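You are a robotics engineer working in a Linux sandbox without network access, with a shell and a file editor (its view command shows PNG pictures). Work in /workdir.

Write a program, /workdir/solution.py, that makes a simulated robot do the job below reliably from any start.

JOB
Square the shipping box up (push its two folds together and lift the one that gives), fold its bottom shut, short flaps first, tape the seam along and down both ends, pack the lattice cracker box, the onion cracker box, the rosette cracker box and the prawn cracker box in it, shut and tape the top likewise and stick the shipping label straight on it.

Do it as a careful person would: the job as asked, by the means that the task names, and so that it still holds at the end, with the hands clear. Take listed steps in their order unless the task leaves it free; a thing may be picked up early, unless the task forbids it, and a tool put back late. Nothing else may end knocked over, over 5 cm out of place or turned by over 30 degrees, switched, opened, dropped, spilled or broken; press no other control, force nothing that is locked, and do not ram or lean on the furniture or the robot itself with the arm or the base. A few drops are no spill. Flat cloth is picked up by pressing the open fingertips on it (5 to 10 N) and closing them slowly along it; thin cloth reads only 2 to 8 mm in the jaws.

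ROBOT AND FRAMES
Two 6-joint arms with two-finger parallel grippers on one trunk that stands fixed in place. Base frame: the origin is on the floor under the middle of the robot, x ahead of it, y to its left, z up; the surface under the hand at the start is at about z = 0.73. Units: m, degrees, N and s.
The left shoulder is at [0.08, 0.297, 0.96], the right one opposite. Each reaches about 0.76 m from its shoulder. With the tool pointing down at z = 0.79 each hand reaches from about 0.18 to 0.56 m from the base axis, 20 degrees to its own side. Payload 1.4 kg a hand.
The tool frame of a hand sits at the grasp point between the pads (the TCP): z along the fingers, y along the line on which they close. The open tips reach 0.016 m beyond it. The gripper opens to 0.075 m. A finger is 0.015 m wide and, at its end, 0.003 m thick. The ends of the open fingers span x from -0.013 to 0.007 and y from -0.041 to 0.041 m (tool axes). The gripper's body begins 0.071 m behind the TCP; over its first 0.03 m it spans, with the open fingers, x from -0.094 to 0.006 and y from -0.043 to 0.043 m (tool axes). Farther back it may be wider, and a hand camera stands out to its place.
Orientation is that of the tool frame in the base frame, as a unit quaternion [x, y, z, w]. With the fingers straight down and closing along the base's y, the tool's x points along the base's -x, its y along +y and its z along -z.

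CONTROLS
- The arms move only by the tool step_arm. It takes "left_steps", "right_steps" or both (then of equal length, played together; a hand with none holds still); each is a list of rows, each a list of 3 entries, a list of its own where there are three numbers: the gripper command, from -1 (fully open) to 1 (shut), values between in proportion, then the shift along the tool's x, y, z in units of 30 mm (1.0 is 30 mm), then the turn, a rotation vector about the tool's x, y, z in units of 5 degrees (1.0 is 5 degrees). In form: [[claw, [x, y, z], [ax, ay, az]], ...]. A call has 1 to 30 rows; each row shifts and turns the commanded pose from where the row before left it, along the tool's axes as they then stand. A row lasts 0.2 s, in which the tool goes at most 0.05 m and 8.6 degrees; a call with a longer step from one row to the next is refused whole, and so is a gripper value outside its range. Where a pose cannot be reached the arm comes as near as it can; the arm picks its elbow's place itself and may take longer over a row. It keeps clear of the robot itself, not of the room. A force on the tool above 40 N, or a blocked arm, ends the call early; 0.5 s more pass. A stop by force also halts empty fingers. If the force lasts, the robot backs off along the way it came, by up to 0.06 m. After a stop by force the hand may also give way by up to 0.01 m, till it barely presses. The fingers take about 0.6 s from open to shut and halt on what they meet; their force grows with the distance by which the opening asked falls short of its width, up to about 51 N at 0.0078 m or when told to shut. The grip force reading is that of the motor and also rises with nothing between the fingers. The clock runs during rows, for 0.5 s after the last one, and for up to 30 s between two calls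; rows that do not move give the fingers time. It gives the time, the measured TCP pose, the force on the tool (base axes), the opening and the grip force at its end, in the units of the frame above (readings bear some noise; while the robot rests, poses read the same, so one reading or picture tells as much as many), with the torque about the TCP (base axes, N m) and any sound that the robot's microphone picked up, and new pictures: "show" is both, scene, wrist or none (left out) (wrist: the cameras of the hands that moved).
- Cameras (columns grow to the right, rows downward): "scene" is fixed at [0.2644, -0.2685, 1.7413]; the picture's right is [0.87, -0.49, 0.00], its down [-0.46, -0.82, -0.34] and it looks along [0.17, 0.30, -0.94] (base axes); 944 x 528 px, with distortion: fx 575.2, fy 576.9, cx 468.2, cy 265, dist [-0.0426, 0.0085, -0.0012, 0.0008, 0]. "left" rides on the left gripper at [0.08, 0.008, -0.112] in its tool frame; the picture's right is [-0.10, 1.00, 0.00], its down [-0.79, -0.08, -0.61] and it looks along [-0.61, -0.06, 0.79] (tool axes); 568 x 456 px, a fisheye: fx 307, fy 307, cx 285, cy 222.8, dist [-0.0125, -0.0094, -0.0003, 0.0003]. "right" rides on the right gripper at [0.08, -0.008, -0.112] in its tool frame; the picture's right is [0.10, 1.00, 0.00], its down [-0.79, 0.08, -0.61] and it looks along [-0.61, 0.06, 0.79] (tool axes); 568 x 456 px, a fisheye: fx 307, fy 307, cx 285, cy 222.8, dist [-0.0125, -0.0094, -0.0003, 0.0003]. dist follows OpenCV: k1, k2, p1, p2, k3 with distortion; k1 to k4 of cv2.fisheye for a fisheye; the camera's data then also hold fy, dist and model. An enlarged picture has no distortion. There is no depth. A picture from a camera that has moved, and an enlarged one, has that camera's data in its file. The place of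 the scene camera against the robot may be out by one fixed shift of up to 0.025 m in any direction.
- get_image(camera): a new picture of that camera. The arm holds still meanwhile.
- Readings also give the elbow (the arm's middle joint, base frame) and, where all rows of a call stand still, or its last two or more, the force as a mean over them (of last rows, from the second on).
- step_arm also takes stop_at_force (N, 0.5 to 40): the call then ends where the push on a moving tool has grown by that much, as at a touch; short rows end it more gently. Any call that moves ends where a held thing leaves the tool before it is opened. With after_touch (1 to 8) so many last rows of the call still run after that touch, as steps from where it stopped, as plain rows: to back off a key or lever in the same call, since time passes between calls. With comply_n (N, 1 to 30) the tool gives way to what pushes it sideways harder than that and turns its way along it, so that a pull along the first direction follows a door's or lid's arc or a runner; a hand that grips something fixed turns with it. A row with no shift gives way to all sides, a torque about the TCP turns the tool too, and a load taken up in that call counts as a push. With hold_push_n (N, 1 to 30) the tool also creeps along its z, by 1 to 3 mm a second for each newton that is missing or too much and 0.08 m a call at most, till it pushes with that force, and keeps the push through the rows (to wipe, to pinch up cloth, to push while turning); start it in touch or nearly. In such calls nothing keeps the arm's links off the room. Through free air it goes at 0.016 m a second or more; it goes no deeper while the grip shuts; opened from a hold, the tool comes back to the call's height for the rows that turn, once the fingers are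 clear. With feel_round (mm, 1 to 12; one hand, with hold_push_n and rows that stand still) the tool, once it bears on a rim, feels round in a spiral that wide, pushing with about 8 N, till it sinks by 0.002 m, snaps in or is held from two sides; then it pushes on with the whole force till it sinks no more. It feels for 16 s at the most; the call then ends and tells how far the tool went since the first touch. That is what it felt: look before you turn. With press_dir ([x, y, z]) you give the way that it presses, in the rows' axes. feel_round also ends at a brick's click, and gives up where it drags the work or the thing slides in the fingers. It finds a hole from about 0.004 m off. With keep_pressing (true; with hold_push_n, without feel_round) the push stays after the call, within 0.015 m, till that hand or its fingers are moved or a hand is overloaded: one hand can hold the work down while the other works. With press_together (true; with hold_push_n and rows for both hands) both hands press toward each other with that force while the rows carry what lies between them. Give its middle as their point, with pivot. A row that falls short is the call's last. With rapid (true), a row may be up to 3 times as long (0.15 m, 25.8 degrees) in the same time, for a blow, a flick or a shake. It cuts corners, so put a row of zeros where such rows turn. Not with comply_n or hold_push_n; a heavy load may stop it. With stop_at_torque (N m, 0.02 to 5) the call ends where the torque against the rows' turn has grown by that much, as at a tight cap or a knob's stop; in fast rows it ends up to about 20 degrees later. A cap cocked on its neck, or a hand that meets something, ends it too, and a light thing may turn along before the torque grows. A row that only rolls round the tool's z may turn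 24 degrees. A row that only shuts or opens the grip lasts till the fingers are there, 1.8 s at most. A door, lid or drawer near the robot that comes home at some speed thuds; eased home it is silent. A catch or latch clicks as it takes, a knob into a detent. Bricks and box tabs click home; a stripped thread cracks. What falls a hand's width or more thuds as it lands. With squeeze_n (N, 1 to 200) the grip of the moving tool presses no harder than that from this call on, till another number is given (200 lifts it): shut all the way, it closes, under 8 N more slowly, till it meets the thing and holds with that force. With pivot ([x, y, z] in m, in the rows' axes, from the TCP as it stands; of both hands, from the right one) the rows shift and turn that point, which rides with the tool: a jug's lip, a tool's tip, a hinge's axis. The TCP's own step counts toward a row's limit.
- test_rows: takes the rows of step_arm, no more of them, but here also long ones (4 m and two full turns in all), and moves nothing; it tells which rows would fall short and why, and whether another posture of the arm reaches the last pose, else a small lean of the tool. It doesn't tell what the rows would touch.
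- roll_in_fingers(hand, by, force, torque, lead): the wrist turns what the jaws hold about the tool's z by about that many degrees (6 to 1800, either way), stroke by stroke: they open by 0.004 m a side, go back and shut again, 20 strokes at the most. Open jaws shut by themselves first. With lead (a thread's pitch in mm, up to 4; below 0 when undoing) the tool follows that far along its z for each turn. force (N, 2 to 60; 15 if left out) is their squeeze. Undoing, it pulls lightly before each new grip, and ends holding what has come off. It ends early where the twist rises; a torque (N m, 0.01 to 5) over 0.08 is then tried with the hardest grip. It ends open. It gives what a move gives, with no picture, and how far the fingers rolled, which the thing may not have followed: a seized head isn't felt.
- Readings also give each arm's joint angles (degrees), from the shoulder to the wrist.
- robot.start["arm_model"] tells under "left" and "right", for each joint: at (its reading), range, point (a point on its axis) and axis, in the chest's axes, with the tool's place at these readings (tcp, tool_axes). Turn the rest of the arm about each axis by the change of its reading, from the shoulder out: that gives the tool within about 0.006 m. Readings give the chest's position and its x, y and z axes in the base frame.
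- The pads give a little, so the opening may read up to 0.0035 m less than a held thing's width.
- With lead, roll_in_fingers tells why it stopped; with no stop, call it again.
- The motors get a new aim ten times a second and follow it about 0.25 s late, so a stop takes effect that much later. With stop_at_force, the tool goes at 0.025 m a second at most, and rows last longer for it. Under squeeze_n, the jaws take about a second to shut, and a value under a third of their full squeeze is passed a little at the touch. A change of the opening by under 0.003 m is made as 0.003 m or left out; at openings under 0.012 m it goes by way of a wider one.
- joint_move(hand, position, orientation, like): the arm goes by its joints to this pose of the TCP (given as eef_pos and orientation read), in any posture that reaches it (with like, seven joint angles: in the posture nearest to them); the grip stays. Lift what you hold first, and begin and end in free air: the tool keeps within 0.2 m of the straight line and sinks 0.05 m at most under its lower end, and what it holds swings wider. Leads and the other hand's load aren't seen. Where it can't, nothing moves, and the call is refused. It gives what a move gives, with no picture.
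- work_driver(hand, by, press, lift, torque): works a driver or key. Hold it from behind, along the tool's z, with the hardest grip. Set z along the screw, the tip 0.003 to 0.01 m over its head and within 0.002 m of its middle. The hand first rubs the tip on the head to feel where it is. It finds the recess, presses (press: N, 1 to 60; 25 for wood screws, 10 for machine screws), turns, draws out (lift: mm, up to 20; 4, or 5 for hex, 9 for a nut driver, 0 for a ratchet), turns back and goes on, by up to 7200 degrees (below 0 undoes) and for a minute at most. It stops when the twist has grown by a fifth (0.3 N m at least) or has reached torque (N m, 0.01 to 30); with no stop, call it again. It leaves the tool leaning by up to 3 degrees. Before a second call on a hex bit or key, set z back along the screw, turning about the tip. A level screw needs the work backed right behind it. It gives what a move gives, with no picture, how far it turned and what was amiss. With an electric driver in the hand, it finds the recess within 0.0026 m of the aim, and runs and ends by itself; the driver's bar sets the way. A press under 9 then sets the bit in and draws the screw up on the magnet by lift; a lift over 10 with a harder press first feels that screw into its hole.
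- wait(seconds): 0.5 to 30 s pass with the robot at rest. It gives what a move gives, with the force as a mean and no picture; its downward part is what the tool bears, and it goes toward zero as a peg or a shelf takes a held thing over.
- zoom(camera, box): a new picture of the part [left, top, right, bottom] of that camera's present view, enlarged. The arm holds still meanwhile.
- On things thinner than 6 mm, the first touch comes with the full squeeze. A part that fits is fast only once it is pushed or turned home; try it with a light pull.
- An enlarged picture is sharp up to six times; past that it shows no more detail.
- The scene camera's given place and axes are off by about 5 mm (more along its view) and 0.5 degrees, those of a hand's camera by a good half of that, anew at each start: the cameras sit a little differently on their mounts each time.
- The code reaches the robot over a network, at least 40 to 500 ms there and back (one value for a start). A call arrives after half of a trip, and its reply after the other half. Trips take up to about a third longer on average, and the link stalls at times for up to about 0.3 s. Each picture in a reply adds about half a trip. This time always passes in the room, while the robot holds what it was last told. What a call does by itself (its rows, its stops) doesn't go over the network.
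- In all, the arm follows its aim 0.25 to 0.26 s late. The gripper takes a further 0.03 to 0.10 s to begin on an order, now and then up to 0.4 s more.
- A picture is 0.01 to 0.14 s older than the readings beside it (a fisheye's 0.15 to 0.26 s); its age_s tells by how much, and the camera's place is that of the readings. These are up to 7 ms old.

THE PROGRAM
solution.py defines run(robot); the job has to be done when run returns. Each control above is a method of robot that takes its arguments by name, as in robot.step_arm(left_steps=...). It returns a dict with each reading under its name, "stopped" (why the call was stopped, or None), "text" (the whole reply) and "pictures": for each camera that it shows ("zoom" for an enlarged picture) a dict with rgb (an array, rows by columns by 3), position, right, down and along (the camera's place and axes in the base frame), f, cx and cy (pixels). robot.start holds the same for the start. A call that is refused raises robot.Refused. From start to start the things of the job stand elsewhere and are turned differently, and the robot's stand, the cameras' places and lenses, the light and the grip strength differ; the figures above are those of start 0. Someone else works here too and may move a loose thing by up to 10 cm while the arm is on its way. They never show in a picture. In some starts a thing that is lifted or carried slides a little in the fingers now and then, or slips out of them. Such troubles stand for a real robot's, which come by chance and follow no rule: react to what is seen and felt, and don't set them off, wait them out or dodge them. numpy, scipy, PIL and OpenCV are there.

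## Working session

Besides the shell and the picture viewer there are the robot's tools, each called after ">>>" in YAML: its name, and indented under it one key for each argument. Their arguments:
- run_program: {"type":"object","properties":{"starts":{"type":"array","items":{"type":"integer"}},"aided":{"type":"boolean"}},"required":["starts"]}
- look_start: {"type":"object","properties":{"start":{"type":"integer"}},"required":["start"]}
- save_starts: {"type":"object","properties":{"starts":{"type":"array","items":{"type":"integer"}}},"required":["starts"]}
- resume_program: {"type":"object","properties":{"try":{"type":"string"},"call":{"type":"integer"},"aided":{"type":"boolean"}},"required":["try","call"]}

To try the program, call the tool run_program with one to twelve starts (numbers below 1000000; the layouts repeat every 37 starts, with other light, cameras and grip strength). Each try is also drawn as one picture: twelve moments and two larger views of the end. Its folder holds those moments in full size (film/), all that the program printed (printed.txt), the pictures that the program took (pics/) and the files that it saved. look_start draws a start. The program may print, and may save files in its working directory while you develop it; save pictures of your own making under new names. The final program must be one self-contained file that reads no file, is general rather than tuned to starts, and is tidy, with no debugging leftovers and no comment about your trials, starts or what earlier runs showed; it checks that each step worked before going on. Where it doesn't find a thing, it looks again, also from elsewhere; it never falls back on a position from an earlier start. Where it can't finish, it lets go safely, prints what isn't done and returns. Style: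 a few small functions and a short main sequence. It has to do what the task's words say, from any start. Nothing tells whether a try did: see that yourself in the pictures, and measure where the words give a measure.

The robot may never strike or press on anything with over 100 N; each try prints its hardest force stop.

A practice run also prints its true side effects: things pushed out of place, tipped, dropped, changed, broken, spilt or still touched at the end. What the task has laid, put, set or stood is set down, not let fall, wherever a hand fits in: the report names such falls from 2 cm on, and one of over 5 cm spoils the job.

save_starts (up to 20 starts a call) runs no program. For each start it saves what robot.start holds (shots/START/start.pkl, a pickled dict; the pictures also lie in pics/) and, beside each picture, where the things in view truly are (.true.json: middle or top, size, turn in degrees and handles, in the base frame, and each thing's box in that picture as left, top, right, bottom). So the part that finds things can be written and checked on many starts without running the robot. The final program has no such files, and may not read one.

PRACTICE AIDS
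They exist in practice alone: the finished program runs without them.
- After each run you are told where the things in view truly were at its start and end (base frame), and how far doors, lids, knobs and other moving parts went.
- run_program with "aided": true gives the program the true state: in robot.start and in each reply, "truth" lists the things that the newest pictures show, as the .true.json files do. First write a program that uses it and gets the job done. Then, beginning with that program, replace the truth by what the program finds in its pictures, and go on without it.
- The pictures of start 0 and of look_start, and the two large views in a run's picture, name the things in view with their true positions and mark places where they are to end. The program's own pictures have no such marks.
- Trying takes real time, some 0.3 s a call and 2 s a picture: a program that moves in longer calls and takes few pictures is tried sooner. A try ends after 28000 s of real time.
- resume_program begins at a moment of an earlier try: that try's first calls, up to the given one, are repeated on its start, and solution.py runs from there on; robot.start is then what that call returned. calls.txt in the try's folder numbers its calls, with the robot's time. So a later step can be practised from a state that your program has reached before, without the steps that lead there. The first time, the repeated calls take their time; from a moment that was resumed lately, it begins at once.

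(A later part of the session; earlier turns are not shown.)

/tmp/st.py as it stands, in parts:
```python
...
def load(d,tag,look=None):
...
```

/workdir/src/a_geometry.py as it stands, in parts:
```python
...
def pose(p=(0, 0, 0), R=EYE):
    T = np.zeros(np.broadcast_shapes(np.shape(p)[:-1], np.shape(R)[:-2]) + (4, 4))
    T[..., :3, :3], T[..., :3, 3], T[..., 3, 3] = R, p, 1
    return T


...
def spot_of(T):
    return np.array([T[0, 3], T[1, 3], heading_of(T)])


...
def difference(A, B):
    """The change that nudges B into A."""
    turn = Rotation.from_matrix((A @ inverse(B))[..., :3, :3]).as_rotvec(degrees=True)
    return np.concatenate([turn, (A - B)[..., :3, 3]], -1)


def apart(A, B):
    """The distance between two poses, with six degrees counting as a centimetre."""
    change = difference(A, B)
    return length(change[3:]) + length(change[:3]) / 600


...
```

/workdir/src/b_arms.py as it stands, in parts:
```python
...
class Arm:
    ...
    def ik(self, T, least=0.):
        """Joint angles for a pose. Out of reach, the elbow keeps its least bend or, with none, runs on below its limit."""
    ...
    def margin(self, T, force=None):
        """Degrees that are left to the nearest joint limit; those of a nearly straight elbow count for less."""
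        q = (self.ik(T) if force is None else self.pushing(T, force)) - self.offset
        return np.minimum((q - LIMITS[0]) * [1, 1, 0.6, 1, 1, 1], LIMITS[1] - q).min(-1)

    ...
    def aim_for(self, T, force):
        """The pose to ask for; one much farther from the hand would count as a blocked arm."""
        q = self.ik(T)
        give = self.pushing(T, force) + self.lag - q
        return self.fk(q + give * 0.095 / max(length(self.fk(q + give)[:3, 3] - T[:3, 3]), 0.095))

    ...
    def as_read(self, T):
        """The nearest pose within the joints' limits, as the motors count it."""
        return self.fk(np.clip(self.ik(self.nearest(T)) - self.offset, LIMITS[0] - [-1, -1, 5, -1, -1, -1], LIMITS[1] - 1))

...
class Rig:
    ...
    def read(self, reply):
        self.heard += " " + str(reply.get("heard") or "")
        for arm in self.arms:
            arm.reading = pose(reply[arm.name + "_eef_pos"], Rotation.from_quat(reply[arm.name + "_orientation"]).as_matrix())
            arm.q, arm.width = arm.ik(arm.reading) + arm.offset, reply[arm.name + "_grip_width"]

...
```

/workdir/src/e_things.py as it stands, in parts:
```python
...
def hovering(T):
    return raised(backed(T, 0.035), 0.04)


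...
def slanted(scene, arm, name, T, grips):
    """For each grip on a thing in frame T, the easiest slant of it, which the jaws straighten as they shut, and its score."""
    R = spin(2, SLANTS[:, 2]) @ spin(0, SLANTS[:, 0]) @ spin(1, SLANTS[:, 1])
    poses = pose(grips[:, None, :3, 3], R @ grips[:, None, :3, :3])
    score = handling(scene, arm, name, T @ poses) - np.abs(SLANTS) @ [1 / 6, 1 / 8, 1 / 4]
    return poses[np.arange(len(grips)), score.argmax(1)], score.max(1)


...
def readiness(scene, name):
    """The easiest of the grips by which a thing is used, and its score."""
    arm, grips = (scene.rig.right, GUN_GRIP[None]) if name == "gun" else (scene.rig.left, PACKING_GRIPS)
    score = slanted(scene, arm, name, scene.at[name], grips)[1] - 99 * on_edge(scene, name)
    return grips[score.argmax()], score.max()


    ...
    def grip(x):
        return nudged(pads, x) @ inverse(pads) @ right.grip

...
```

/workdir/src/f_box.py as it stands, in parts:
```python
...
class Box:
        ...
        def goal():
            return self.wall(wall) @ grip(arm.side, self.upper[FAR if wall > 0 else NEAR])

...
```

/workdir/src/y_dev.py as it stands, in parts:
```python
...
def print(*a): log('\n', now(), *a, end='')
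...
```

```bash
cd /workdir; cat src/d_scene.py src/j_pack.py src/k_label.py; cat dev/g.sh dev/l.sh
```

```text
# ---------------------------------------------------------------- what is where

def lengthwise(views, F):
    """Turns the flat box's frame the right way round: the dark slit between its upper flaps is nearer to the fold that stays down."""
    def shade(view, F):
        lines = grid(np.arange(-0.042, -0.017, 0.002), np.r_[-0.12:-0.06:0.01, 0.07:0.13:0.01], [0.002])
        u, v = np.clip(view.pixels(place(inverse(view.T) @ F, lines)), 0, view.size - 1).astype(int).T
        light, seen = view.tones[v, u, 2].reshape(13, -1), (view.free[v, u] > 0.5).reshape(13, -1).all(0)
        return ((light.max(0) - light.min(0)) * seen).sum()

    return max(F, F @ HALF_TURN, key=lambda F: sum(shade(view, F) for view in views))


class Scene:
    """The cameras' calibration and the frames of the things on the table."""

    def __init__(self, rig):
        self.rig, self.at, self.home, self.tone, self.box = rig, {}, {}, {}, None
        self.form, self.aside = dict(THINGS), {}
        self.eye, self.eye_spread = camera_pose(rig.robot.start["pictures"]["scene"]), (0.5, 0.012)

    def blocks(self, *but):
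        """The room that the things and the two walls beside the table take; until they are known, all but the nearest room."""
        if not self.at:
            return [(pose(R=spin(2, heading)) @ pose((distance + 0.1, 0, 1)), np.array([0.1, 1.5, 1]))
                    for heading, distance in ((-45, 0.62), (0, 0.62), (45, 0.6), (90, 0.45))] + [(pose((0.5, 0, TABLE)), np.array([1, 1, 0.085]))]
        blocks = [(T @ pose(self.form[name][2]), np.array(self.form[name][3]))
                  for name, T in self.at.items() if name not in but + ("table",)]
        walls = [((0, 0.72, 0.5), (1.5, 0.1, 1)), ((0.48, 0, 0.5), (0.1, 1.5, 1))] * ("walls" not in but)
        blocks += self.box.blocks() if self.box and "box" not in but else []
        return blocks + [(self.at["table"] @ pose(p), np.array(half)) for p, half in walls]

    def room(self, frames, outline, but=(), overhang=0.03):
        """Scores frames of a thing by how far its outline is from other things, the trunk and the table's edge."""
        P = place(frames, outline) * [1, 1, 0] + 0.75 * Z
        gap = overhang - block_gap(P, 0, (self.at["table"], TABLE_TOP))
        for block in self.blocks(*but) + [(raised(TRUNK[0], -0.07), TRUNK[1])]:
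            gap = np.minimum(gap, block_gap(P, 0, block))
        return 500 * gap.min(-1)

    def views(self, target):
        """Pictures from the scene camera and from each hand whose camera faces the target."""
        arms = [arm for arm in self.rig.arms if unit(place(inverse(arm.pose @ arm.mount), target))[2] > 0.6]
        return [self.view(arm) for arm in [None] + arms]

    def transit(self, arm, goal, width=None, but=(), **options):
        self.rig.transit(arm, goal, self.blocks(*but), width, **options)

    def view(self, arm=None, spread=(0.6, 0.0025)):
        """A new picture from a hand's camera or, with no arm, from the scene camera."""
        name = arm.name if arm else "scene"
        picture = self.rig.robot.get_image(camera=name)["pictures"][name]
        view = View(picture, arm.pose @ arm.mount if arm else self.eye, spread if arm else self.eye_spread, self.tone.get(name, 0.))
        for each in self.rig.arms:
            view.hide_arm(each, each is arm)
        return view

    def balance(self, name, views):
        """Takes the tone of the bare table as a camera's zero."""
        tones = []
        for view in views:
            uv = view.pixels(place(inverse(view.T), grid(np.arange(0.36, 0.62, 0.005), np.arange(-0.5, 0.2, 0.005), [TABLE])))
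            u, v = uv[((uv > 0) & (uv < view.size)).all(1)].astype(int).T
            tones += list(view.tones[v, u][view.free[v, u] > 0.5])
        tones = np.array([t for t in tones if t[1] - t[0] > 0.05])
        check(len(tones) > 100, "the %s camera does not show the table" % name)
        self.tone[name] = np.median(tones[tones[:, 2] > np.percentile(tones[:, 2], 90) - 0.3], 0)
        for view in views:
            view.tones -= self.tone[name]

    def everywhere(self, name):
        """The spots on the table at which a thing may lie."""
        if name == "leaflet":
            spots = grid(np.arange(-0.05, 0.19, 0.015), np.arange(-0.3, 0.3, 0.015), range(-25, 26, 5))
        else:
            step, turn, most = dict(flat=(0.025, 10, 180), gun=(0.018, 9, 180), label=(0.014, 15, 75)).get(name, (0.014, 24, 180))
            spots = grid(np.arange(-0.38, 0.3, step), np.arange(-0.6, 0.6, step), range(-most, most, turn))
        return np.c_[place(self.at["table"], spots * [1, 1, 0])[:, :2], spots[:, 2] + heading_of(self.at["table"])]

    def candidates(self, name, form, views, spots):
        """Fits one form of a thing at the spots where it seems to be; its first faces have to show, as they tell its heading."""
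        (faces, colours), z, middle, half = form
        others, fits = self.blocks(name, "walls"), []
        for spot in itertools.islice(search([view.without(others) for view in views], (faces, colours), z, spots), 9):
            T = level(spot, z) @ pose(middle)
            seeing = [view.without([(B, size) for B, size in others if B[2, 3] < FLAT + 0.005 or
                                    length((B - view.T)[:3, 3]) < length((T - view.T)[:3, 3])]) for view in views]
            seeing.sort(key=lambda view: -view.shows(place(T, grid(*[(-1, 0, 1)] * 3) * half)) / (0.6 + length((T - view.T)[:3, 3])))
            fit = Fit(lambda x: moved(level(x, z), faces), colours, spot, (0.02, 0.02, 15), seeing[:5], max(0.012, max(half) / 6), 0.008)
            fits.append((fit.share * (fit.covariance[2, 2] < 2.5 ** 2 and fit.hits[:7].sum() > 7), fit.x, form))
            if len(fits) > (name in CRACKERS) and max(share for share, _, _ in fits) > (0.7 if len(fits) < 4 else 0.55):
                break
        return fits

    def find(self, name, views, spots=None):
        """Looks for a thing at the spots, or all over the table, and notes its frame if it shows well enough.

        A thing that has been in a hand may lie on another of its faces.
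        """
        forms = [THINGS[name]] + FALLEN.get(name, []) * (name in self.aside)
        fits = [fit for form in forms for fit in self.candidates(name, form, views, self.everywhere(name) if spots is None else spots)]
        share, spot, form = max(fits, key=lambda fit: fit[0] + 0.04 * (fit[2] is self.form[name]))
        if share < 0.5:
            return False
        self.at[name], self.form[name] = level(spot, form[1]), form
        if name == "flat":
            self.at[name] = lengthwise(views, self.at[name])
        return True

    def recheck(self, name):
        """Looks at a thing again before it is touched, and returns how far it is from where it was."""
        before, ((faces, colours), _, middle, _) = self.at[name], self.form[name]
        views = self.views(place(before, np.array(middle)))
        near = grid(*[np.linspace(-1, 1, 5)] * 3) * [0.015, 0.015, 8] + spot_of(before)
        around = grid(*[np.arange(-0.13, 0.13, 0.013)] * 2, range(-180, 180, 12)) + spot_of(before)
        if not (self.find(name, views, near) or Fit(lambda x: moved(before, faces), colours, [], [], views, 0.005).share > 0.6
                or self.find(name, views, around)):
            aims = [arm.aim for arm in self.rig.arms]
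            self.seek(name)
            if apart(self.at[name], before) < 0.03:
                for arm, aim in zip(self.rig.arms, aims):
                    self.transit(arm, aim)
        return apart(self.at[name], before)

    def whole(self, names):
        """A model of the named things as they stand."""
        return model(*[(moved(self.at[n], faces[None]), colour) for n in names for faces, colour in zip(*THINGS[n][0])])

    def refine(self, views):
        """Fits all known things to the views at once; the first view is the scene camera's, which is corrected too."""
        names = list(self.at)
        fit = Fit(lambda x: np.vstack([moved(level(spot, THINGS[n][1]), THINGS[n][0][0]) for n, spot in zip(names, x.reshape(-1, 3))]),
                  self.whole(names)[1], np.concatenate([spot_of(self.at[n]) for n in names]), (0.02, 0.02, 5) * len(names), views, 0)
        self.at = {n: level(spot, THINGS[n][1]) for n, spot in zip(names, fit.x.reshape(-1, 3))}
        self.eye = views[0].T = nudged(views[0].T, fit.nudges[0])

    def postures(self, arm, count, targets, liked=()):
        """Unlike poses of a hand from which its camera shows the targets, and from some of them the liked points."""
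        share = RANDOM.uniform(size=(6, 6000))
        R = down(arm.side * (45 - 135 * share[0]), 65 * share[1]) @ spin(2, 220 * share[2] - 110)
        T = pose(np.c_[0.15 + 0.4 * share[3], arm.side * (0.55 * share[4] - 0.1), 0.88 + 0.14 * share[5]], R)
        rays = unit(place(inverse(T @ arm.mount), np.array([*targets, *liked])))
        seen = (rays[..., 2] > 0.72) & (rays[..., 1] < 0.2)
        T = T[(arm.margin(T) > 10) & seen[:, :len(targets)].all(1) & (seen.all(1) | (RANDOM.uniform(size=len(T)) < 0.03))]
        T = T[arm.clearance(T, self.blocks(), OPEN, self.rig.other(arm).spheres(), 0.8) > 0.04]
        check(len(T), "the %s hand has no room to look" % arm.name)
        q, chosen = arm.ik(T), [0]
        while len(chosen) < count:
            chosen.append(length(q[:, None] - q[chosen]).min(1).argmax())
        return T[sorted(set(chosen), key=lambda i: q[i, 5])]

    def calibrate(self, shots, names, rounds):
        """Finds the joints' offsets and the cameras' seats from hand pictures of these things, which it shifts to suit."""
        faces, colours = self.whole(names)
        spread = np.r_[([2] * 5 + [3] + [0.3] * 3 + [0.003] * 3) * 2, 0.03, 0.03, 3]
        z = np.r_[np.concatenate([np.r_[arm.offset, arm.seat] for arm in self.rig.arms]), 0, 0, 0] / spread

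        def predicted(z, arm, q):
            own = (z * spread)[12 * (arm.side < 0):][:12]
            return inverse(level((z * spread)[24:], 0)) @ arm.fk(q + own[:6]) @ arm.camera @ nudged(pose(), own[6:])

        for reach, start in rounds:
            sights = []
            for arm, q, view in shots:
                view.T, view.spread = predicted(z, arm, q), np.repeat(start, 3)
                fit = Fit(lambda x: faces, colours, [], [], [view], reach, 0.02)
                weight = np.linalg.cholesky(np.linalg.inv(fit.covariance + np.diag(np.repeat((0.35, 0.0015), 3) ** 2))).T
                sights += [(arm, q, nudged(view.T, fit.nudges[0]), weight)] * bool(fit.share > 0.55)
            z = least_squares(lambda z: np.concatenate([z] + [w @ difference(predicted(z, arm, q), T) for arm, q, T, w in sights]),
                              z, loss="soft_l1", f_scale=1.5, max_nfev=10).x
        world = level((z * spread)[24:], 0)
        self.eye, self.at = world @ self.eye, {name: world @ T for name, T in self.at.items()}
        for arm, q, view in shots:
            view.T, view.spread = world @ predicted(z, arm, q), np.repeat((0.6, 0.0025), 3)
        for arm, own in zip(self.rig.arms, (z * spread)[:24].reshape(2, 12)):
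            check(sum(sight[0] is arm for sight in sights) > 1, "the %s camera does not show the things" % arm.name)
            change, arm.offset, arm.seat = own[:6] - arm.offset, own[:6], own[6:]
            arm.q, arm.aim = arm.q + change, arm.fk(arm.ik(arm.aim) + change)

    def park(self, arm):
        """Folds an arm up out of the way."""
        self.transit(arm, arm.fk(arm.folded))

    def watch(self, arm, T, width=None):
        """Takes a hand aside, to where its camera overlooks the work in frame T."""
        x, y, z, pitch = grid((0.31, 0.27, 0.35, 0.22, 0.17), (0.38, 0.33, 0.28, 0.22, 0.16), (0.98, 1.03), (42, 32, 22)).T
        poses = pose(np.c_[x, T[1, 3] + y * arm.side, z], down(-arm.side * np.degrees(np.arctan2(y, T[0, 3] - x)), pitch))
        cost = 150 * np.maximum(0.34 - np.hypot(y, T[0, 3] - x), 0) + (42 - pitch) / 10
        self.transit(arm, arm.easiest(pose(), poses, self.blocks(), cost=cost)[0], width)

    def look_around(self):
        """Pictures from each hand in unlike postures, and one from the scene camera with the arms pieced out."""
        shots, overviews = [], []
        for arm in self.rig.arms:
            self.park(arm)
        for arm, far in zip(self.rig.arms, ((0.5, 0.2, TABLE), (0.3, -0.45, TABLE))):
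            for i, T in enumerate(self.postures(arm, 7, [(0.43, -0.16, TABLE)], [far])):
                self.transit(arm, T)
                self.rig.grip(arm, OPEN, 1)
                shots.append((arm, arm.q, self.view(arm)))
                overviews += [self.view()] if i % 2 == 0 else []
            self.balance(arm.name, [view for owner, _, view in shots if owner is arm])
            self.park(arm)
        overview = self.view()
        for view in overviews:
            overview.tones = np.where(overview.free[..., None] > 0, overview.tones, view.tones)
            overview.free = np.maximum(overview.free, view.free)
        self.balance("scene", [overview])
        return shots, overview

    def survey(self):
        """Finds everything, and calibrates the arms and cameras on the way."""
        shots, overview = self.look_around()
        views = [overview] + [view for _, _, view in shots]
        spots = grid(np.arange(0.2, 0.7, 0.025), np.arange(-0.5, 0.2, 0.025), range(-180, 0, 10))
        self.at["flat"] = level(next(search(views, *THINGS["flat"][:2], spots, 1)), THINGS["flat"][1])
        self.calibrate(shots, ["flat"], ((0.05, (3, 0.015)), (0.02, (1.5, 0.007))))
        faces, colours = self.whole(["flat"])
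        overview.T = nudged(overview.T, Fit(lambda x: faces, colours, [], [], [overview], 0.04).nudges[0])
        spots = grid(np.arange(0.3, 0.85, 0.02), np.arange(-0.55, 0.1, 0.02), range(-60, 20, 3))
        spot = next(search(views, TABLE_RIM, TABLE, spots, 1, 400))
        self.at["table"] = level(Fit(lambda x: moved(level(x, TABLE), THINGS["table"][0][0]), ["table"], spot, (0.03, 0.03, 3), views, 0, 0.03).x, TABLE)
        missing = [name for name in list(THINGS)[1:] if not self.find(name, views)]
        self.refine(views)
        self.calibrate(shots, [name for name in self.at if name not in ("table", "leaflet")], ((0.008, (1, 0.005)),))
        overview.T = self.eye
        self.refine(views)
        self.eye_spread = (0.08, 0.001)
        for name in missing:
            self.find(name, views) or self.seek(name)
        self.home = dict(self.at)

    def seek(self, name):
        """Looks for a thing again, from the scene camera and with the hands over one part of the table after another."""
        parts = [(arm, arm.side * across) for arm in self.rig.arms for across in (0.4, 0.1)]
        for arm, across in parts[2:] + parts[:2] if name == "gun" else parts:
            if len(arm.held) == 0 and arm.jaws > 0.05:
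                views = []
                for T in self.postures(arm, 2, [place(self.at["table"], (-0.2, across, 0))]):
                    self.rig.transit(arm, T, self.blocks(name))
                    views.append(self.view(arm))
                self.park(arm)
                if self.find(name, views + [self.view()]):
                    return
        raise Trouble("the %s was not found" % name)


# ---------------------------------------------------------------- packing

SLOTS = ((1, -0.027), (-1, -0.027), (1, 0.011), (-1, 0.011))


def packing_station(box):
    left, right = box.rig.arms
    goals = [(right, flap_grip(-1)), (right, raised(flap_grip(-1), 0.03)), (left, in_box(0.045, 0, 0.178))]
    goals += [(left, in_box(0.058, 0.045 * side, z, 9 * side)) for side in (1, -1) for z in (-0.027, 0.08)]
    return Station(box.scene, UPRIGHT, (0.44, -0.02, -80), range(-14, 36, 7), goals)


def when_packing(box):
    """The scene as it will be with the box standing ready for the cracker boxes."""
    scene = copy.copy(box.scene)
    scene.at = dict(scene.at)
    Box(scene, packing_station(box).best(LOOSE)[0], 90)
    return scene


def awkward(scene):
    """The cracker boxes that are left when the left hand has taken all that it can, one after the other."""
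    for name in CRACKERS * 3:
        if name in scene.at and readiness(scene, name)[1] > 1:
            del scene.at[name]
    return [name for name in CRACKERS if name in scene.at]


def stow(box, name, side, z):
    """Lets the cracker box in the left hand down along a long wall at the right end; returns whether it got there."""
    scene, rig, left = box.scene, box.rig, box.rig.left

    def go(x, y, height, lean=0, tries=1, **options):
        rig.settle({left: in_box(x, side * y, height, side * lean)}, box.T, tries, **options)

    for _ in range(3):
        scene.transit(left, box.T @ in_box(0.045, 0, 0.178), speed=0.025)
        if not still_held(scene, left, name):
            return False
        if box.look(0.015, 1, 3) < 0.02:
            break
    go(0.045, 0, 0.135, tries=2)
    go(0.058, 0, 0.13, tries=2, tolerance=0.003)
    go(0.058, 0.02, z + 0.075, 8, learn=0.3)
    go(0.058, 0.046, z + 0.05, 10, 2, slack=0.025)
    go(0.058, 0.044, z + 0.012, 8, 2, slack=0.025)
    go(0.058, 0.042, z - 0.003, 6, learn=0.3, speed=0.007)
    left.carry(None)
    rig.grip(left, 0.063)
    rig.go({left: [in_box(0.058, 0.04 * side, z + 0.04, 8 * side), in_box(0.055, 0.02 * side, 0.09), in_box(0.05, 0, 0.175)]}, box.T, speed=0.02)
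    return True


def pack(box):
    scene, left = box.scene, box.rig.left
    for _ in range(20):
        waiting = [name for name in CRACKERS if name not in box.packed]
        if not waiting:
            scene.watch(left, box.T)
            return box.look(0.015, 1, 3)
        grip, score, name = max(((*readiness(scene, name), name) for name in waiting), key=lambda choice: choice[1])
        if score < 1:
            clear_away(scene, handiest(scene, waiting))
        elif take(scene, left, name, grip) and stow(box, name, *SLOTS[len(box.packed)]):
            box.packed.append(name)
    raise Trouble("the %s cracker box could not be packed" % waiting[0])


# ---------------------------------------------------------------- the label

LABEL_Y = 0.027


def laying(roll):
    """The hand's poses that lay the hanging label on the box, and that back away from it."""
    return np.array([pose((x, LABEL_Y, 0.049 + z), flat_hand(pitch, roll)) for x, z, pitch in (
        (-0.03, 0.085, 72), (-0.032, 0.065, 74), (-0.043, 0.045, 78), (-0.052, 0.025, 80), (-0.056, 0.014, 80),
        (-0.085, 0.014, 80), (-0.1, 0.03, 72))])


def on_label(x, z):
    return tip_at((x, LABEL_Y, 0.049 + z), down(90, 40), STRAIGHT_EDGE)


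def label_in(scene, T, reach):
    """Looks for the label about a frame; returns its spot in that frame, if it shows."""
    fit = Fit(lambda x: moved(T @ level(x, 0), sheet(0, 0, 0.057, 0.038)), ["label"], np.zeros(3), (reach, reach, 500 * reach),
              scene.views(T[:3, 3]), reach, 0.008)
    return fit.x if fit.share > 0.55 else None


def take_label(box):
    """Pinches the end of the label that stands out from its feeder and peels it off."""
    scene, rig, (left, right) = box.scene, box.rig, box.rig.arms
    scene.watch(right, box.T)
    for _ in range(4):
        pitch, roll = grid((72, 64), (1, -1)).T
        grips = pose((-0.057, 0, 0.004), flat_hand(pitch, roll))
        ease = [left.ease(scene.at["label"], T, scene.blocks("label"), 0.03) for T in (grips, shifted(grips, -0.05 * X), raised(grips, 0.1))]
        left.grip = grip = grips[(np.minimum(np.min(ease, 0), 8) + roll).argmax()]
        scene.transit(left, scene.at["label"] @ shifted(grip, (-0.05, 0, 0.01)), 0.03)
        if scene.recheck("label") > 0.02:
            continue
        L = scene.at["label"]
        rig.settle({left: shifted(grip, -0.04 * X)}, L, 3, 0.002)
        rig.settle({left: grip}, L, 3, 0.002)
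        rig.grip(left, 0, 4, squeeze_n=200)
        rig.go({left: [shifted(grip, d) for d in ((0, 0, 0.01), (0.005, 0, 0.025), (0.01, 0, 0.05), (0, 0, 0.1))]}, L, 0.3, speed=0.006)
        left.carry([[0, 0, 0.06, 0.05]], name="label")
        scene.transit(left, box.T @ raised(laying(np.sign(grip[2, 1]))[0], 0.02), speed=0.02)
        if label_in(scene, L, 0.006) is None:
            return
        left.carry(None)
    raise Trouble("the label did not come off its feeder")


def stick_label(box):
    scene, rig, (left, right) = box.scene, box.rig, box.rig.arms
    way = laying(np.sign(left.grip[2, 1]))
    for _ in range(3):
        scene.transit(left, box.T @ raised(way[0], 0.02), speed=0.02)
        if box.look(0.015, 1, 1) < 0.02:
            break
    B = box.T
    left.carry(None)
    for T in way[:5]:
        rig.settle({left: T}, B, tolerance=0.003)
    scene.transit(right, B @ on_label(0.025, 0.05), 0.03)
    rig.settle({right: on_label(0.025, 0.02)}, B)
    rig.go({right: (on_label(0.025, 0), -8 * Z)}, B, 0.5, touching=[right], speed=0.008)
    rig.grip(left, 0.012)
    rig.go({left: list(way[5:])}, B, 0.3, speed=0.006)
    scene.park(left)
    for x in (0.04, 0, -0.04):
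        rig.go({right: (on_label(x, 0), -7 * Z)}, B, 0.5, touching=[right], speed=0.008)
    rig.go({right: [right.pose, raised(right.pose, 0.05)]}, speed=0.015)
    scene.watch(right, B)


def check_label(box):
    box.look(0.015, 1, 1)
    spot = label_in(box.scene, box.T @ pose((0, LABEL_Y, LID)), 0.015)
    check(spot is not None and abs(spot[2]) < 8, "the label does not lie straight on the box")
#!/bin/bash
# g.sh RUN START "from regex" lines [skip]
grep -m1 -E "$3" -A $4 /workdir/runs/$1_start$2/log.txt | tail -n +${5:-1} | sed -E 's/\[[lr] gap[^]]*\]//g; s/ [lr]-?[0-9]+,-?[0-9]+,-?[0-9]+//g; s/\(row [0-9]+: /(/g; s/ degrees\)/)/g; s/short by //g' | cut -c1-${W:-200}
#!/bin/bash
# l.sh RUN [tail lines] [starts]
cd /workdir/runs; r=$1; n=${2:-12}; shift; shift
for d in ${r}_start*; do s=${d#*start}; if [ $# -gt 0 ] && [[ ! " $* " =~ " $s " ]]; then continue; fi; echo "--- $s"; tail -n $n $d/log.txt | cut -c1-${W:-230}; done
```

```bash
cd /workdir; W=220 dev/g.sh 126 54 "^== 10" 70 0 | tail -45
```

```text
== 10 tape_seam #689 t=1266
 #689 take r gun 8 gun -18,-11/-2; w22 True inhand 4 -3,0,-6 91 inhand 4 -3,0,-7 88 81,6y-59 101,32y-40 123,-62R 123,-39SR 123,-14R 136,-1 135,13 100,11R 71,11R 46,11R 17,12R -22,12R -49,11R -75,10R -88,10R -95,11 -105,1
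 #742 put gun (0.394,-0.655,48) inhand 4 -3,0,-7 89
 #747 Trouble: the right hand did not get to where it was sent tape_seam put put
== 60 recover #747 t=1395
 #751 put gun (0.394,-0.655,48) inhand 2 -4,0,-7 87
 #755 Trouble: the right hand did not get to where it was sent recover put put
== 160 recover #755 t=1415
 #759 put gun (0.394,-0.655,48) inhand 2 -4,0,-7 84
 #763 Trouble: the right hand did not get to where it was sent recover put put
== 260 recover #763 t=1436
 #767 put gun (0.394,-0.655,48) inhand 1 -4,1,-7 86
 #771 Trouble: the right hand did not get to where it was sent recover put put
== 99 UNDONE #771
```

```bash
cd /workdir; cat src/y_dev.py src/z_main.py; cat /tmp/st.py; ls runs/126_start54 | head -40; sed -n 738,756p runs/126_start54/calls.txt | cut -c1-200
```

```text
MOST = 4
import sys, builtins, pickle, time as _time, traceback, io, glob, re
np.set_printoptions(precision=3, suppress=True, linewidth=220)
_log = open("log.txt", "w")
def log(*a, **k):
    builtins.print(*a, **k, file=_log); _log.flush()
TRUTH = {}
def print(*a): log('\n', now(), *a, end='')
class Spy:
    def __init__(s, robot):
        s.r, s.start, s.Refused, s.t = robot, robot.start, robot.Refused, 0; s.note(robot.start); SPY[:] = [s]
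    def note(s, r):
        for t in r.get("truth", []): TRUTH[t["name"]] = dict(t, when=s.r._n)
        s.t = r.get("time", s.t); s.last = r if "left_contact_force" in r else getattr(s, "last", None)
        if r.get("stopped"): log(" STOP", s.r._n - 1, r["stopped"][8:(400 if "TEXT" in TRACE else 70)], end="")
        if r.get("heard") and not MUTE: log(" <%s>" % re.sub("[^a-z]+", " ", str(r["heard"])).strip()[:24], end="")
        for l in r["text"].split("\n"):
            if "out of reach" in l: log(" SHORT", s.r._n - 1, l[:1], l[l.find("("):][:90].replace("the ", ""), end="")
        return r
    def __getattr__(s, name):
        return lambda **k: s.note(getattr(s.r, name)(**k))
SPY = []
def now(): return "#%d" % (SPY[0].r._n - 1)
def fresh(name):
    t = TRUTH.get(name); return t if t and t["when"] >= SPY[0].r._n - 3 else None
def true_spot(name):
    if name == "flat":
        i = TRUTH.get("shipping box inside"); return i and np.r_[(np.array(i["top"]) + 0.08 * toward(i["yaw"]) + 0.045 * toward(i["yaw"] + 90))[:2], i["yaw"]]
    t = TRUTH.get(dict(label="shipping label", gun="red tape gun").get(name, name + " cracker box"))
    if not t: return None
    if name == "gun": return np.r_[(np.array(t["centre"]) + spin(2, t["yaw"]) @ [-0.0934, -0.017, 0])[:2], t["yaw"]]
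    return np.r_[t["centre"][:2], t["yaw"] + 90 * (name == "label")]
def off(name, T):
    t = true_spot(name)
    if t is None: return sp(T) if name != "leaflet" else ""
    d = spot_of(T) - t; return "%.0f,%.0f/%.0f" % (d[0] * 1000, d[1] * 1000, wrapped(d[2]))
def ints(v): return ",".join("-" if x is None else "%.0f" % x for x in v)
def sp(T): s = spot_of(T); return "(%.3f,%.3f,%.0f)" % tuple(s)
def true_box(empty=True):
    """true frame in the bottom-up convention (or top-up), shear, upper angles"""
    w = [t["now"] if n != "back" else 180 - t["now"] for n in ("left", "right", "back") for t in [fresh("shipping box %s wall" % n)] if t]
    sh = w[0] if w else 90; F = carton(sh); P, Q, ang = [], [], [None] * 4
    for k, n in enumerate(("left", "right", "front", "back")):
        t = fresh("shipping box %s wall" % n) or (n == "front" and fresh("shipping box"))
        if t: P.append(F[3 * k, 0]); Q.append(t["centre"])
        for j, end in ((1, "bottom"), (2, "top")):
            t = fresh("shipping box %s %s flap" % (n, end))
            if t:
                P.append(F[3 * k + j, 0] - F[3 * k + j, 2]); Q.append(t["pivot"])
                if (j == 1) == empty: ang[k if empty or k > 1 else 1 - k] = t["now"]
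    if len(P) < 3 or np.linalg.svd(P - np.mean(P, 0))[1][1] < 0.01: return None, sh, ang
    P, Q = np.array(P), np.array(Q); R = Rotation.align_vectors(Q - Q.mean(0), P - P.mean(0))[0].as_matrix()
    T = pose(Q.mean(0) - R @ P.mean(0), R)
    return (T, sh, ang) if empty else (T @ pose(R=spin(1, 180)), 180 - sh, ang)
def box_truth(box, ref=None):
    T, sh, ang = true_box(box.empty); out = "T%.0f[%s]" % (sh, ints(ang))
    if T is None: return out
    if ref is None: d = difference(box.T, T); return out + " e%s/%.0f" % (ints(d[3:] * 1000), d[2])
    D = inverse(ref) @ T; return out + " @%s/%s" % (ints(D[:3, 3] * 1000), ints(difference(D, pose())[:3])) + (" P%s th%.0f" % (" ".join(ints(place(inverse(T) @ a.pose, a.tip) * 1000) for a in box.rig.arms), np.degrees(np.arccos(T[2, 2]))) if "PTS" in TRACE else "")
TRACE = set(); _go = Rig.go
def go(s, goals, within=pose(), *a, **k):
    st = [f for f in traceback.extract_stack() if f.name not in ("go", "settle", "<listcomp>", "roll", "hover")][-1:]; st = [f for f in st if f.name in TRACE]
    if not st: return _go(s, goals, within, *a, **k)
    e = _go(s, goals, within, *a, **dict(k, show="scene")); out = ""
    for arm, way in goals.items():
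        T = goal_in(within, way[-1] if isinstance(way, list) else way)[0]; R = within[:3, :3]
        out += " %s%s f%s" % (arm.name[0], ints((place(arm.pose, arm.tip) - place(T, arm.tip)) @ R * 1000), ints(np.array(SPY[0].last[arm.name + "_contact_force"]) @ R))
    if len(s.right.held) > 2: out += gun_truth(s.right, within)
    log("\n ", now(), "L%d" % st[-1].lineno, out, box_truth(BOX[0], within), end=""); return e
def gun_truth(arm, B):
    t = fresh("red tape gun"); G = arm.pose @ inverse(arm.grip); out = " R%s" % ints(place(inverse(B) @ G, ROLLER) * 1000 - 1000 * LID * Z)
    if t and t["when"] == SPY[0].r._n:
        out += " G%s %s" % (ints((np.array(t["centre"]) - place(G, np.array([0.0934, 0.017, 0]))) @ B[:3, :3] * 1000), {k: v for k, v in t.items() if k not in ("name", "centre", "size", "when")} if "RAW" in TRACE else "")
    return out
Rig.go = go; BOX = []
class _P(pickle.Pickler):
    def persistent_id(s, o):
        if isinstance(o, Spy): return "robot"
        if isinstance(o, type) and globals().get(o.__name__) is o: return o.__name__
def _make(cls): return cls.__new__(cls)
def save(scene, tag, name):
    objs = dict(scene=scene, rig=scene.rig, left=scene.rig.left, right=scene.rig.right, box=scene.box)
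    def enc(v):
        for k, o in objs.items():
            if o is not None and v is o: return "@" + k
        return type(v)(map(enc, v)) if isinstance(v, (tuple, list)) else v
    n = SPY[0].r._n - 1
    pickle.dump(dict({k: {a: enc(v) for a, v in vars(o).items() if a != "robot"} for k, o in objs.items() if o}, t=SPY[0].t), open(f"state_{tag}.pkl", "wb"))
    log(f"\n== {tag} {name} #{n} t={SPY[0].t:.0f}", end="")
def restore(robot, data):
    objs = {k: _make(c) for k, c in dict(scene=Scene, rig=Rig, left=Arm, right=Arm, box=Box).items() if k in data}
    def dec(v):
        return objs[v[1:]] if isinstance(v, str) and v[:1] == "@" else type(v)(map(dec, v)) if isinstance(v, (tuple, list)) else v
    for k, o in objs.items(): vars(o).update({a: dec(v) for a, v in data[k].items()})
    objs["scene"].form = {n: THINGS[n] if n == "gun" else f for n, f in objs["scene"].form.items()}
    for k, d in (("box", dict(taped=RESUME[1] % 50 > 5, packed=list(CRACKERS) * (RESUME[1] % 50 > 7))), ("left", dict(holds=None)), ("right", dict(holds=None))):
        for a, v in d.items(): vars(objs[k]).setdefault(a, v)
    for k in ("left", "right"): objs[k].folded = Arm(k, objs[k].side).folded
    objs["rig"].robot = Spy(robot); return objs["scene"]
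_find = Scene.find
def find(s, name, views, spots=None):
    before = dict(s.at); ok = _find(s, name, views, spots); log("", name[:3], ok and off(name, s.at[name]), end=";"); FINDS.append(0)
    pickle.dump(dict(name=name, at=before, after=s.at.get(name), ok=ok, spots=None if spots is None else np.float16(spots), true=true_spot(name), views=dumped(views)), open("find_%s_%d.pkl" % (now()[1:], len(FINDS)), "wb"))
    return ok
FINDS = []
def dumped(views): return [(v.T, v.spread, np.packbits(v.free > 0.5), v.tag) for v in views]
Scene.find = find
_Fit = Fit.__init__
def _init(s, *a, **k): _Fit(s, *a, **k); LAST[:] = [s]
LAST = []; Fit.__init__ = _init
_look = Box.look; _fit = Box.fit; SH = []
def fit(s, views, *a): r = _fit(s, views, *a); SH.append((r, views, LAST[0])); return r
def tcp_shifts(rig, fit):
    out = ""
    for v, n in zip(fit.views, fit.nudges):
        for a in rig.arms:
            if v.tag[1] == a.name: p = place(inverse(a.mount), 0 * X); out += " %s%s" % (a.name[0], ints((place(nudged(v.T, n), p) - place(v.T, p)) * 1000))
    return out
Box.fit = fit
def look(s, *a, **k):
    guess = copy.copy(s); name = traceback.extract_stack()[-2].name; ok = False; SH.clear()
    try: d = _look(s, *a, **k); ok = True; return d
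    finally:
        log("\n", now(), name[:9], sp(s.T), "mv%.0f" % (length(s.T[:3, 3] - guess.T[:3, 3]) * 1000), "%.0f[%s]" % (s.shear, ints(s.upper)), "/".join("%.0f" % (100 * r[0]) for r in SH[:13]), box_truth(s) + tcp_shifts(s.rig, max(SH, key=lambda r: r[0])[2]), "" if ok else "FAILED", end="")
        pickle.dump(dict(T=guess.T, shear=guess.shear, upper=guess.upper, lower=guess.lower, a=a, k=k, truth={n: t for n in TRUTH for t in [fresh(n)] if t},
                         views=dumped(SH[0][1])), open("look_%s.pkl" % now()[1:], "wb"))
Box.look = look
_view = Scene.view
def view(s, arm=None, *a, **k):
    v = _view(s, arm, *a, **k); name = arm.name if arm else "scene"; v.tag = (int(v.picture["rgb"][::7, ::7].sum()), name, s.tone.get(name, 0.)); return v
_send = Rig.send
def send(s, ways, options):
    stopped = _send(s, ways, options); row = int(re.search(r"row (\d+)", stopped).group(1)) - 1 if stopped and "row" in stopped else -1
    for arm, way in ways.items():
        d = difference(way[min(row, len(way) - 1)], arm.reading)
        if length(d[3:]) > 0.11 or stopped: log(" [%s gap%.0f/%.0f q%s f%.0f]" % (arm.name[0], length(d[3:]) * 1000, length(d[:3]), ints(arm.ik(way[min(row, len(way) - 1)]) - arm.ik(arm.reading)), length(np.array(SPY[0].last[arm.name + "_contact_force"]))), end="")
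    return stopped
Rig.send = send
Scene.view = view
_best = Station.best
def best(s, *a, **k):
    T, score = _best(s, *a, **k)
    if traceback.extract_stack()[-2].name != "make_room": log(" spot", sp(T), "%.0f" % score, end="")
    return T, score
Station.best = best
_take, _put = take, put
def take(scene, arm, name, grip):
    log("\n", now(), "take", arm.name[0], name[:3], "%.0f" % slanted(scene, arm, name, scene.at[name], grip[None])[1][0], end=""); r = _take(scene, arm, name, grip); log(" w%.0f" % (arm.width * 1000), r, end=""); return r
def put(scene, arm, name, T):
    log("\n", now(), "put", name[:3], sp(T), end=""); return _put(scene, arm, name, T)
_regard = regard_gun
def regard_gun(scene):
    r = _regard(scene); d = difference(scene.rig.right.grip, TAPING_GRIP); log(" inhand %.0f %s %.0f" % (d[1], ints(d[3:] * 1000), 100 * LAST[0].share), end=""); return r
_roll = Strip.roll
def roll(s, *a, **k):
    n = len(s.rig.heard); MUTE[:] = [1]; r = _roll(s, *a, **k); MUTE.clear(); h = "".join(w[0].upper() for w in re.findall("rip|snap|thud", s.rig.heard[n:]))
    y = place(inverse(s.B) @ s.right.pose, s.right.tip)[1]
    log(" %.0f,%.0f%s%s" % (s.x * 1000, s.z * 1000, "y%.0f" % (y * 1000) if abs(y) > 0.005 else "", h), end=""); return r
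Strip.roll = roll; MUTE = []
_label_in = label_in
def label_in(scene, T, reach):
    r = _label_in(scene, T, reach); t = fresh("shipping label"); log("\n", now(), "label_in", r, "%.2f" % LAST[0].share, t and (ints(place(inverse(T), np.array(t["centre"])) * 1000), "%.0f" % wrapped(t["yaw"] + 90 - heading_of(T), 180)), end=""); return r

class Enough(BaseException): pass
SEEN = []
def succeeds(action, subject):
    subject.rig.stops = 0
    if BOX:
        f = sys._getframe(1); f = f if "number" in f.f_locals else f.f_back
        n = f.f_locals["number"]; tag = n + 50 * (action is recover)
        save(subject.scene, tag + 100 * SEEN.count(tag), action.__name__); SEEN.append(tag)
        if n > LAST_STEP or sum(t >= 50 for t in SEEN) > MOST: raise Enough
    try: action(subject)
    except Trouble as e:
        log("\n", now(), "Trouble:", e, *["%s" % f.name for f in traceback.extract_tb(e.__traceback__)[1:4]], end=""); return False
    return True
def run(robot):
    try:
        if RESUME:
            states = [pickle.load(open(f, "rb")) for r in RESUME[0].split(",") for f in glob.glob("/workdir/runs/%s_start*/state_%d.pkl" % (r, RESUME[1]))]
            scene = restore(robot, min(states, key=lambda d: sum(length(d[h]["reading"][:3, 3] - robot.start[h + "_eef_pos"]) for h in ("left", "right")) + abs(d["t"] - robot.start["time"]) * 1e-4)); number = RESUME[1] % 100
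        else:
            scene = Scene(Rig(Spy(robot))); check(any(succeeds(Scene.survey, scene) for _ in range(2)), "no survey"); log("\n", *[n[:3] + " " + off(n, T) + ";" for n, T in scene.at.items()], end="")
            Box(scene, scene.at.pop("flat") @ LYING, 2); number = 0
        BOX[:] = [scene.box]
        if number >= 50: scene.rig.stops = 0; recover(scene.box); number = due(scene.box, number - 50)
        log("\n== 99", "DONE" if not work(scene.box, number) else "UNDONE", now(), end="")
    except Enough: pass
    except Exception as e:
        log("\n", now(), "EXC", repr(e), *["%s:%d" % (f.name, f.lineno) for f in traceback.extract_tb(e.__traceback__)[1:]]); scene.view()
    log()
exec(open('/tmp/h2.py').read())
def load(d,tag,look=None):
    d='/workdir/runs/'+d.replace('_','_start'); data=pickle.load(open(f'{d}/state_{tag}.pkl','rb'))
    objs={k:c.__new__(c) for k,c in dict(scene=Scene,rig=Rig,left=Arm,right=Arm,box=Box).items()}
    def dec(v): return objs[v[1:]] if isinstance(v,str) and v[:1]=='@' else type(v)(map(dec,v)) if isinstance(v,(tuple,list)) else v
    for k,o in objs.items(): vars(o).update({a:dec(v) for a,v in data[k].items()})
    s=objs['scene']; s.form={n:THINGS[n] if n=='gun' else f for n,f in s.form.items()}; s.rig.robot=Fake(0); s.dir=d
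    if look:
        L=pickle.load(open(f'{d}/look_{look}.pkl','rb')); s.L=L
        for k in ('T','shear','upper','lower'): setattr(s.box,k,L[k])
        for T,_,_,(_,name,_) in L['views']:
            for a in s.rig.arms:
                if a.name==name: a.aim=T@inverse(a.mount); a.q=a.ik(a.aim)
    return s
calls.txt
film
film.png
find_107_14.pkl
find_325_15.pkl
find_393_16.pkl
find_465_17.pkl
find_487_18.pkl
find_511_19.pkl
find_537_20.pkl
find_55_1.pkl
find_55_2.pkl
find_55_3.pkl
find_55_4.pkl
find_55_5.pkl
find_55_6.pkl
find_55_7.pkl
find_55_8.pkl
find_58_9.pkl
find_693_21.pkl
find_72_10.pkl
find_76_11.pkl
find_90_12.pkl
find_94_13.pkl
log.txt
look_111.pkl
look_118.pkl
look_122.pkl
look_126.pkl
look_130.pkl
look_135.pkl
look_151.pkl
look_156.pkl
look_172.pkl
look_176.pkl
look_187.pkl
look_199.pkl
look_209.pkl
look_220.pkl
look_224.pkl
738 1362.3 s step_arm
739 1364.3 s step_arm
740 1367.0 s step_arm
741 1370.0 s step_arm
742 1373.3 s step_arm
743 1373.7 s get_image
744 1381.3 s step_arm
745 1388.3 s step_arm
746 1391.6 s step_arm
747 1395.0 s step_arm
748 1397.0 s step_arm
749 1398.7 s step_arm
750 1401.3 s step_arm
751 1404.6 s step_arm
752 1405.0 s get_image
753 1408.8 s step_arm
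754 1412.1 s step_arm
755 1415.4 s step_arm
756 1417.2 s step_arm
```

```bash
cd /workdir; cat > /tmp/a1.py <<'EOF'
exec(open('/tmp/st.py').read())
s=load('126_54',60)
r=s.rig.right
np.set_printoptions(precision=3,suppress=True)
print('pose',r.pose[:3,3],'q',r.q,'off',r.offset)
T=s.aside['gun']; print(spot_of(T))
P,sc=slanted(s,r,'gun',T,r.grip[None]); goal=hovering(T@P[0])
print('score',sc,'goal',goal[:3,3],r.ik(goal),'margin',r.margin(goal), 'aim', r.ik(r.aim_for(goal,0*Z)))
print('apart',apart(r.reading,r.as_read(goal)), difference(r.reading,r.as_read(goal)))
print('sent',r.ik(r.sent),'read',r.ik(r.reading))
print('home',spot_of(s.home['gun']))
s0=load('126_54',10); print('before', spot_of(s0.at['gun']), readiness(s0,'gun')[1])
EOF
python3 /tmp/a1.py; grep -E "gun" runs/126_start54/log.txt | cut -c1-150 | head -20
```

```text
pose [ 0.439 -0.585  0.795] q [-47.647  57.135  66.663  58.44   74.118  84.661] off [-1.959  0.627 -0.447  2.134  0.555  0.05 ]
[ 0.394 -0.655 48.156]
score [7.383] goal [ 0.417 -0.628  0.823] [-49.637  57.098  57.017  66.315  84.411  81.763] margin 17.19820734239232 aim [-49.637  55.478  56.191  66.816  80.683  81.782]
apart 0.07353661129033962 [ 8.818 -5.895 -0.686  0.02   0.044 -0.028]
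sent [-47.678  54.851  56.638  64.682  80.128  81.732] read [-45.688  56.508  67.109  56.306  73.562  84.611]
home [ 0.419 -0.529  8.442]
before [ 0.394 -0.655 48.318] 8.0
 lea ; fla -1,-16/-2; lab 7,-14/-2; gun -10,-12/-2; lat 6,-13/-2; oni 7,-7/-1; ros 10,-11/-2; pra 4,-7/-2;
 fla -3,-14/-2; tab (0.662,-0.187,-2); lea ; lab 7,-16/-2; gun -11,-12/-2; lat 5,-13/-2; oni 7,-8/-1; ros 11,-14/-2; pra 4,-9/-3;
 #55 take r gun 8 gun -12,-13/-2; w22 True
 #63 put gun (0.400,-0.650,50) inhand 0 -16,-0,-2 83 gun -21,-10/-3; spot (0.440,-0.016,-80) 20
 #320 take r gun 8 gun -19,-10/-2; w22 True inhand 5 -3,0,-6 91 inhand 2 -4,0,-7 84 86,9y-53 99,33y-43 123,-63 122,-53 122,-46R 122,-33R 122,-11R 136,
 #382 put gun (0.394,-0.652,50) inhand 0 -7,0,-8 85 gun -18,-11/-2;
 #689 take r gun 8 gun -18,-11/-2; w22 True inhand 4 -3,0,-6 91 inhand 4 -3,0,-7 88 81,6y-59 101,32y-40 123,-62R 123,-39SR 123,-14R 136,-1 135,13 100,
 #742 put gun (0.394,-0.655,48) inhand 4 -3,0,-7 89
 #751 put gun (0.394,-0.655,48) inhand 2 -4,0,-7 87
 #759 put gun (0.394,-0.655,48) inhand 2 -4,0,-7 84
 #767 put gun (0.394,-0.655,48) inhand 1 -4,1,-7 86
```

```bash
cd /workdir; ls runs/126_start54/film | tail -4; ls runs/126_start54/pics | tail -5; grep -n "#74[2-7]" runs/126_start54/log.txt | cut -c1-400; tail -5 runs/126_start54/printed.txt
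```

```text
08_1116s.png
09_1196s.png
10_1276s.png
11_1456s.png
786_right.png
795_right.json
795_right.png
803_right.json
803_right.png
73: #742 put gun (0.394,-0.655,48) inhand 4 -3,0,-7 89
74: #747 Trouble: the right hand did not get to where it was sent tape_seam put put
75:== 60 recover #747 t=1395
```

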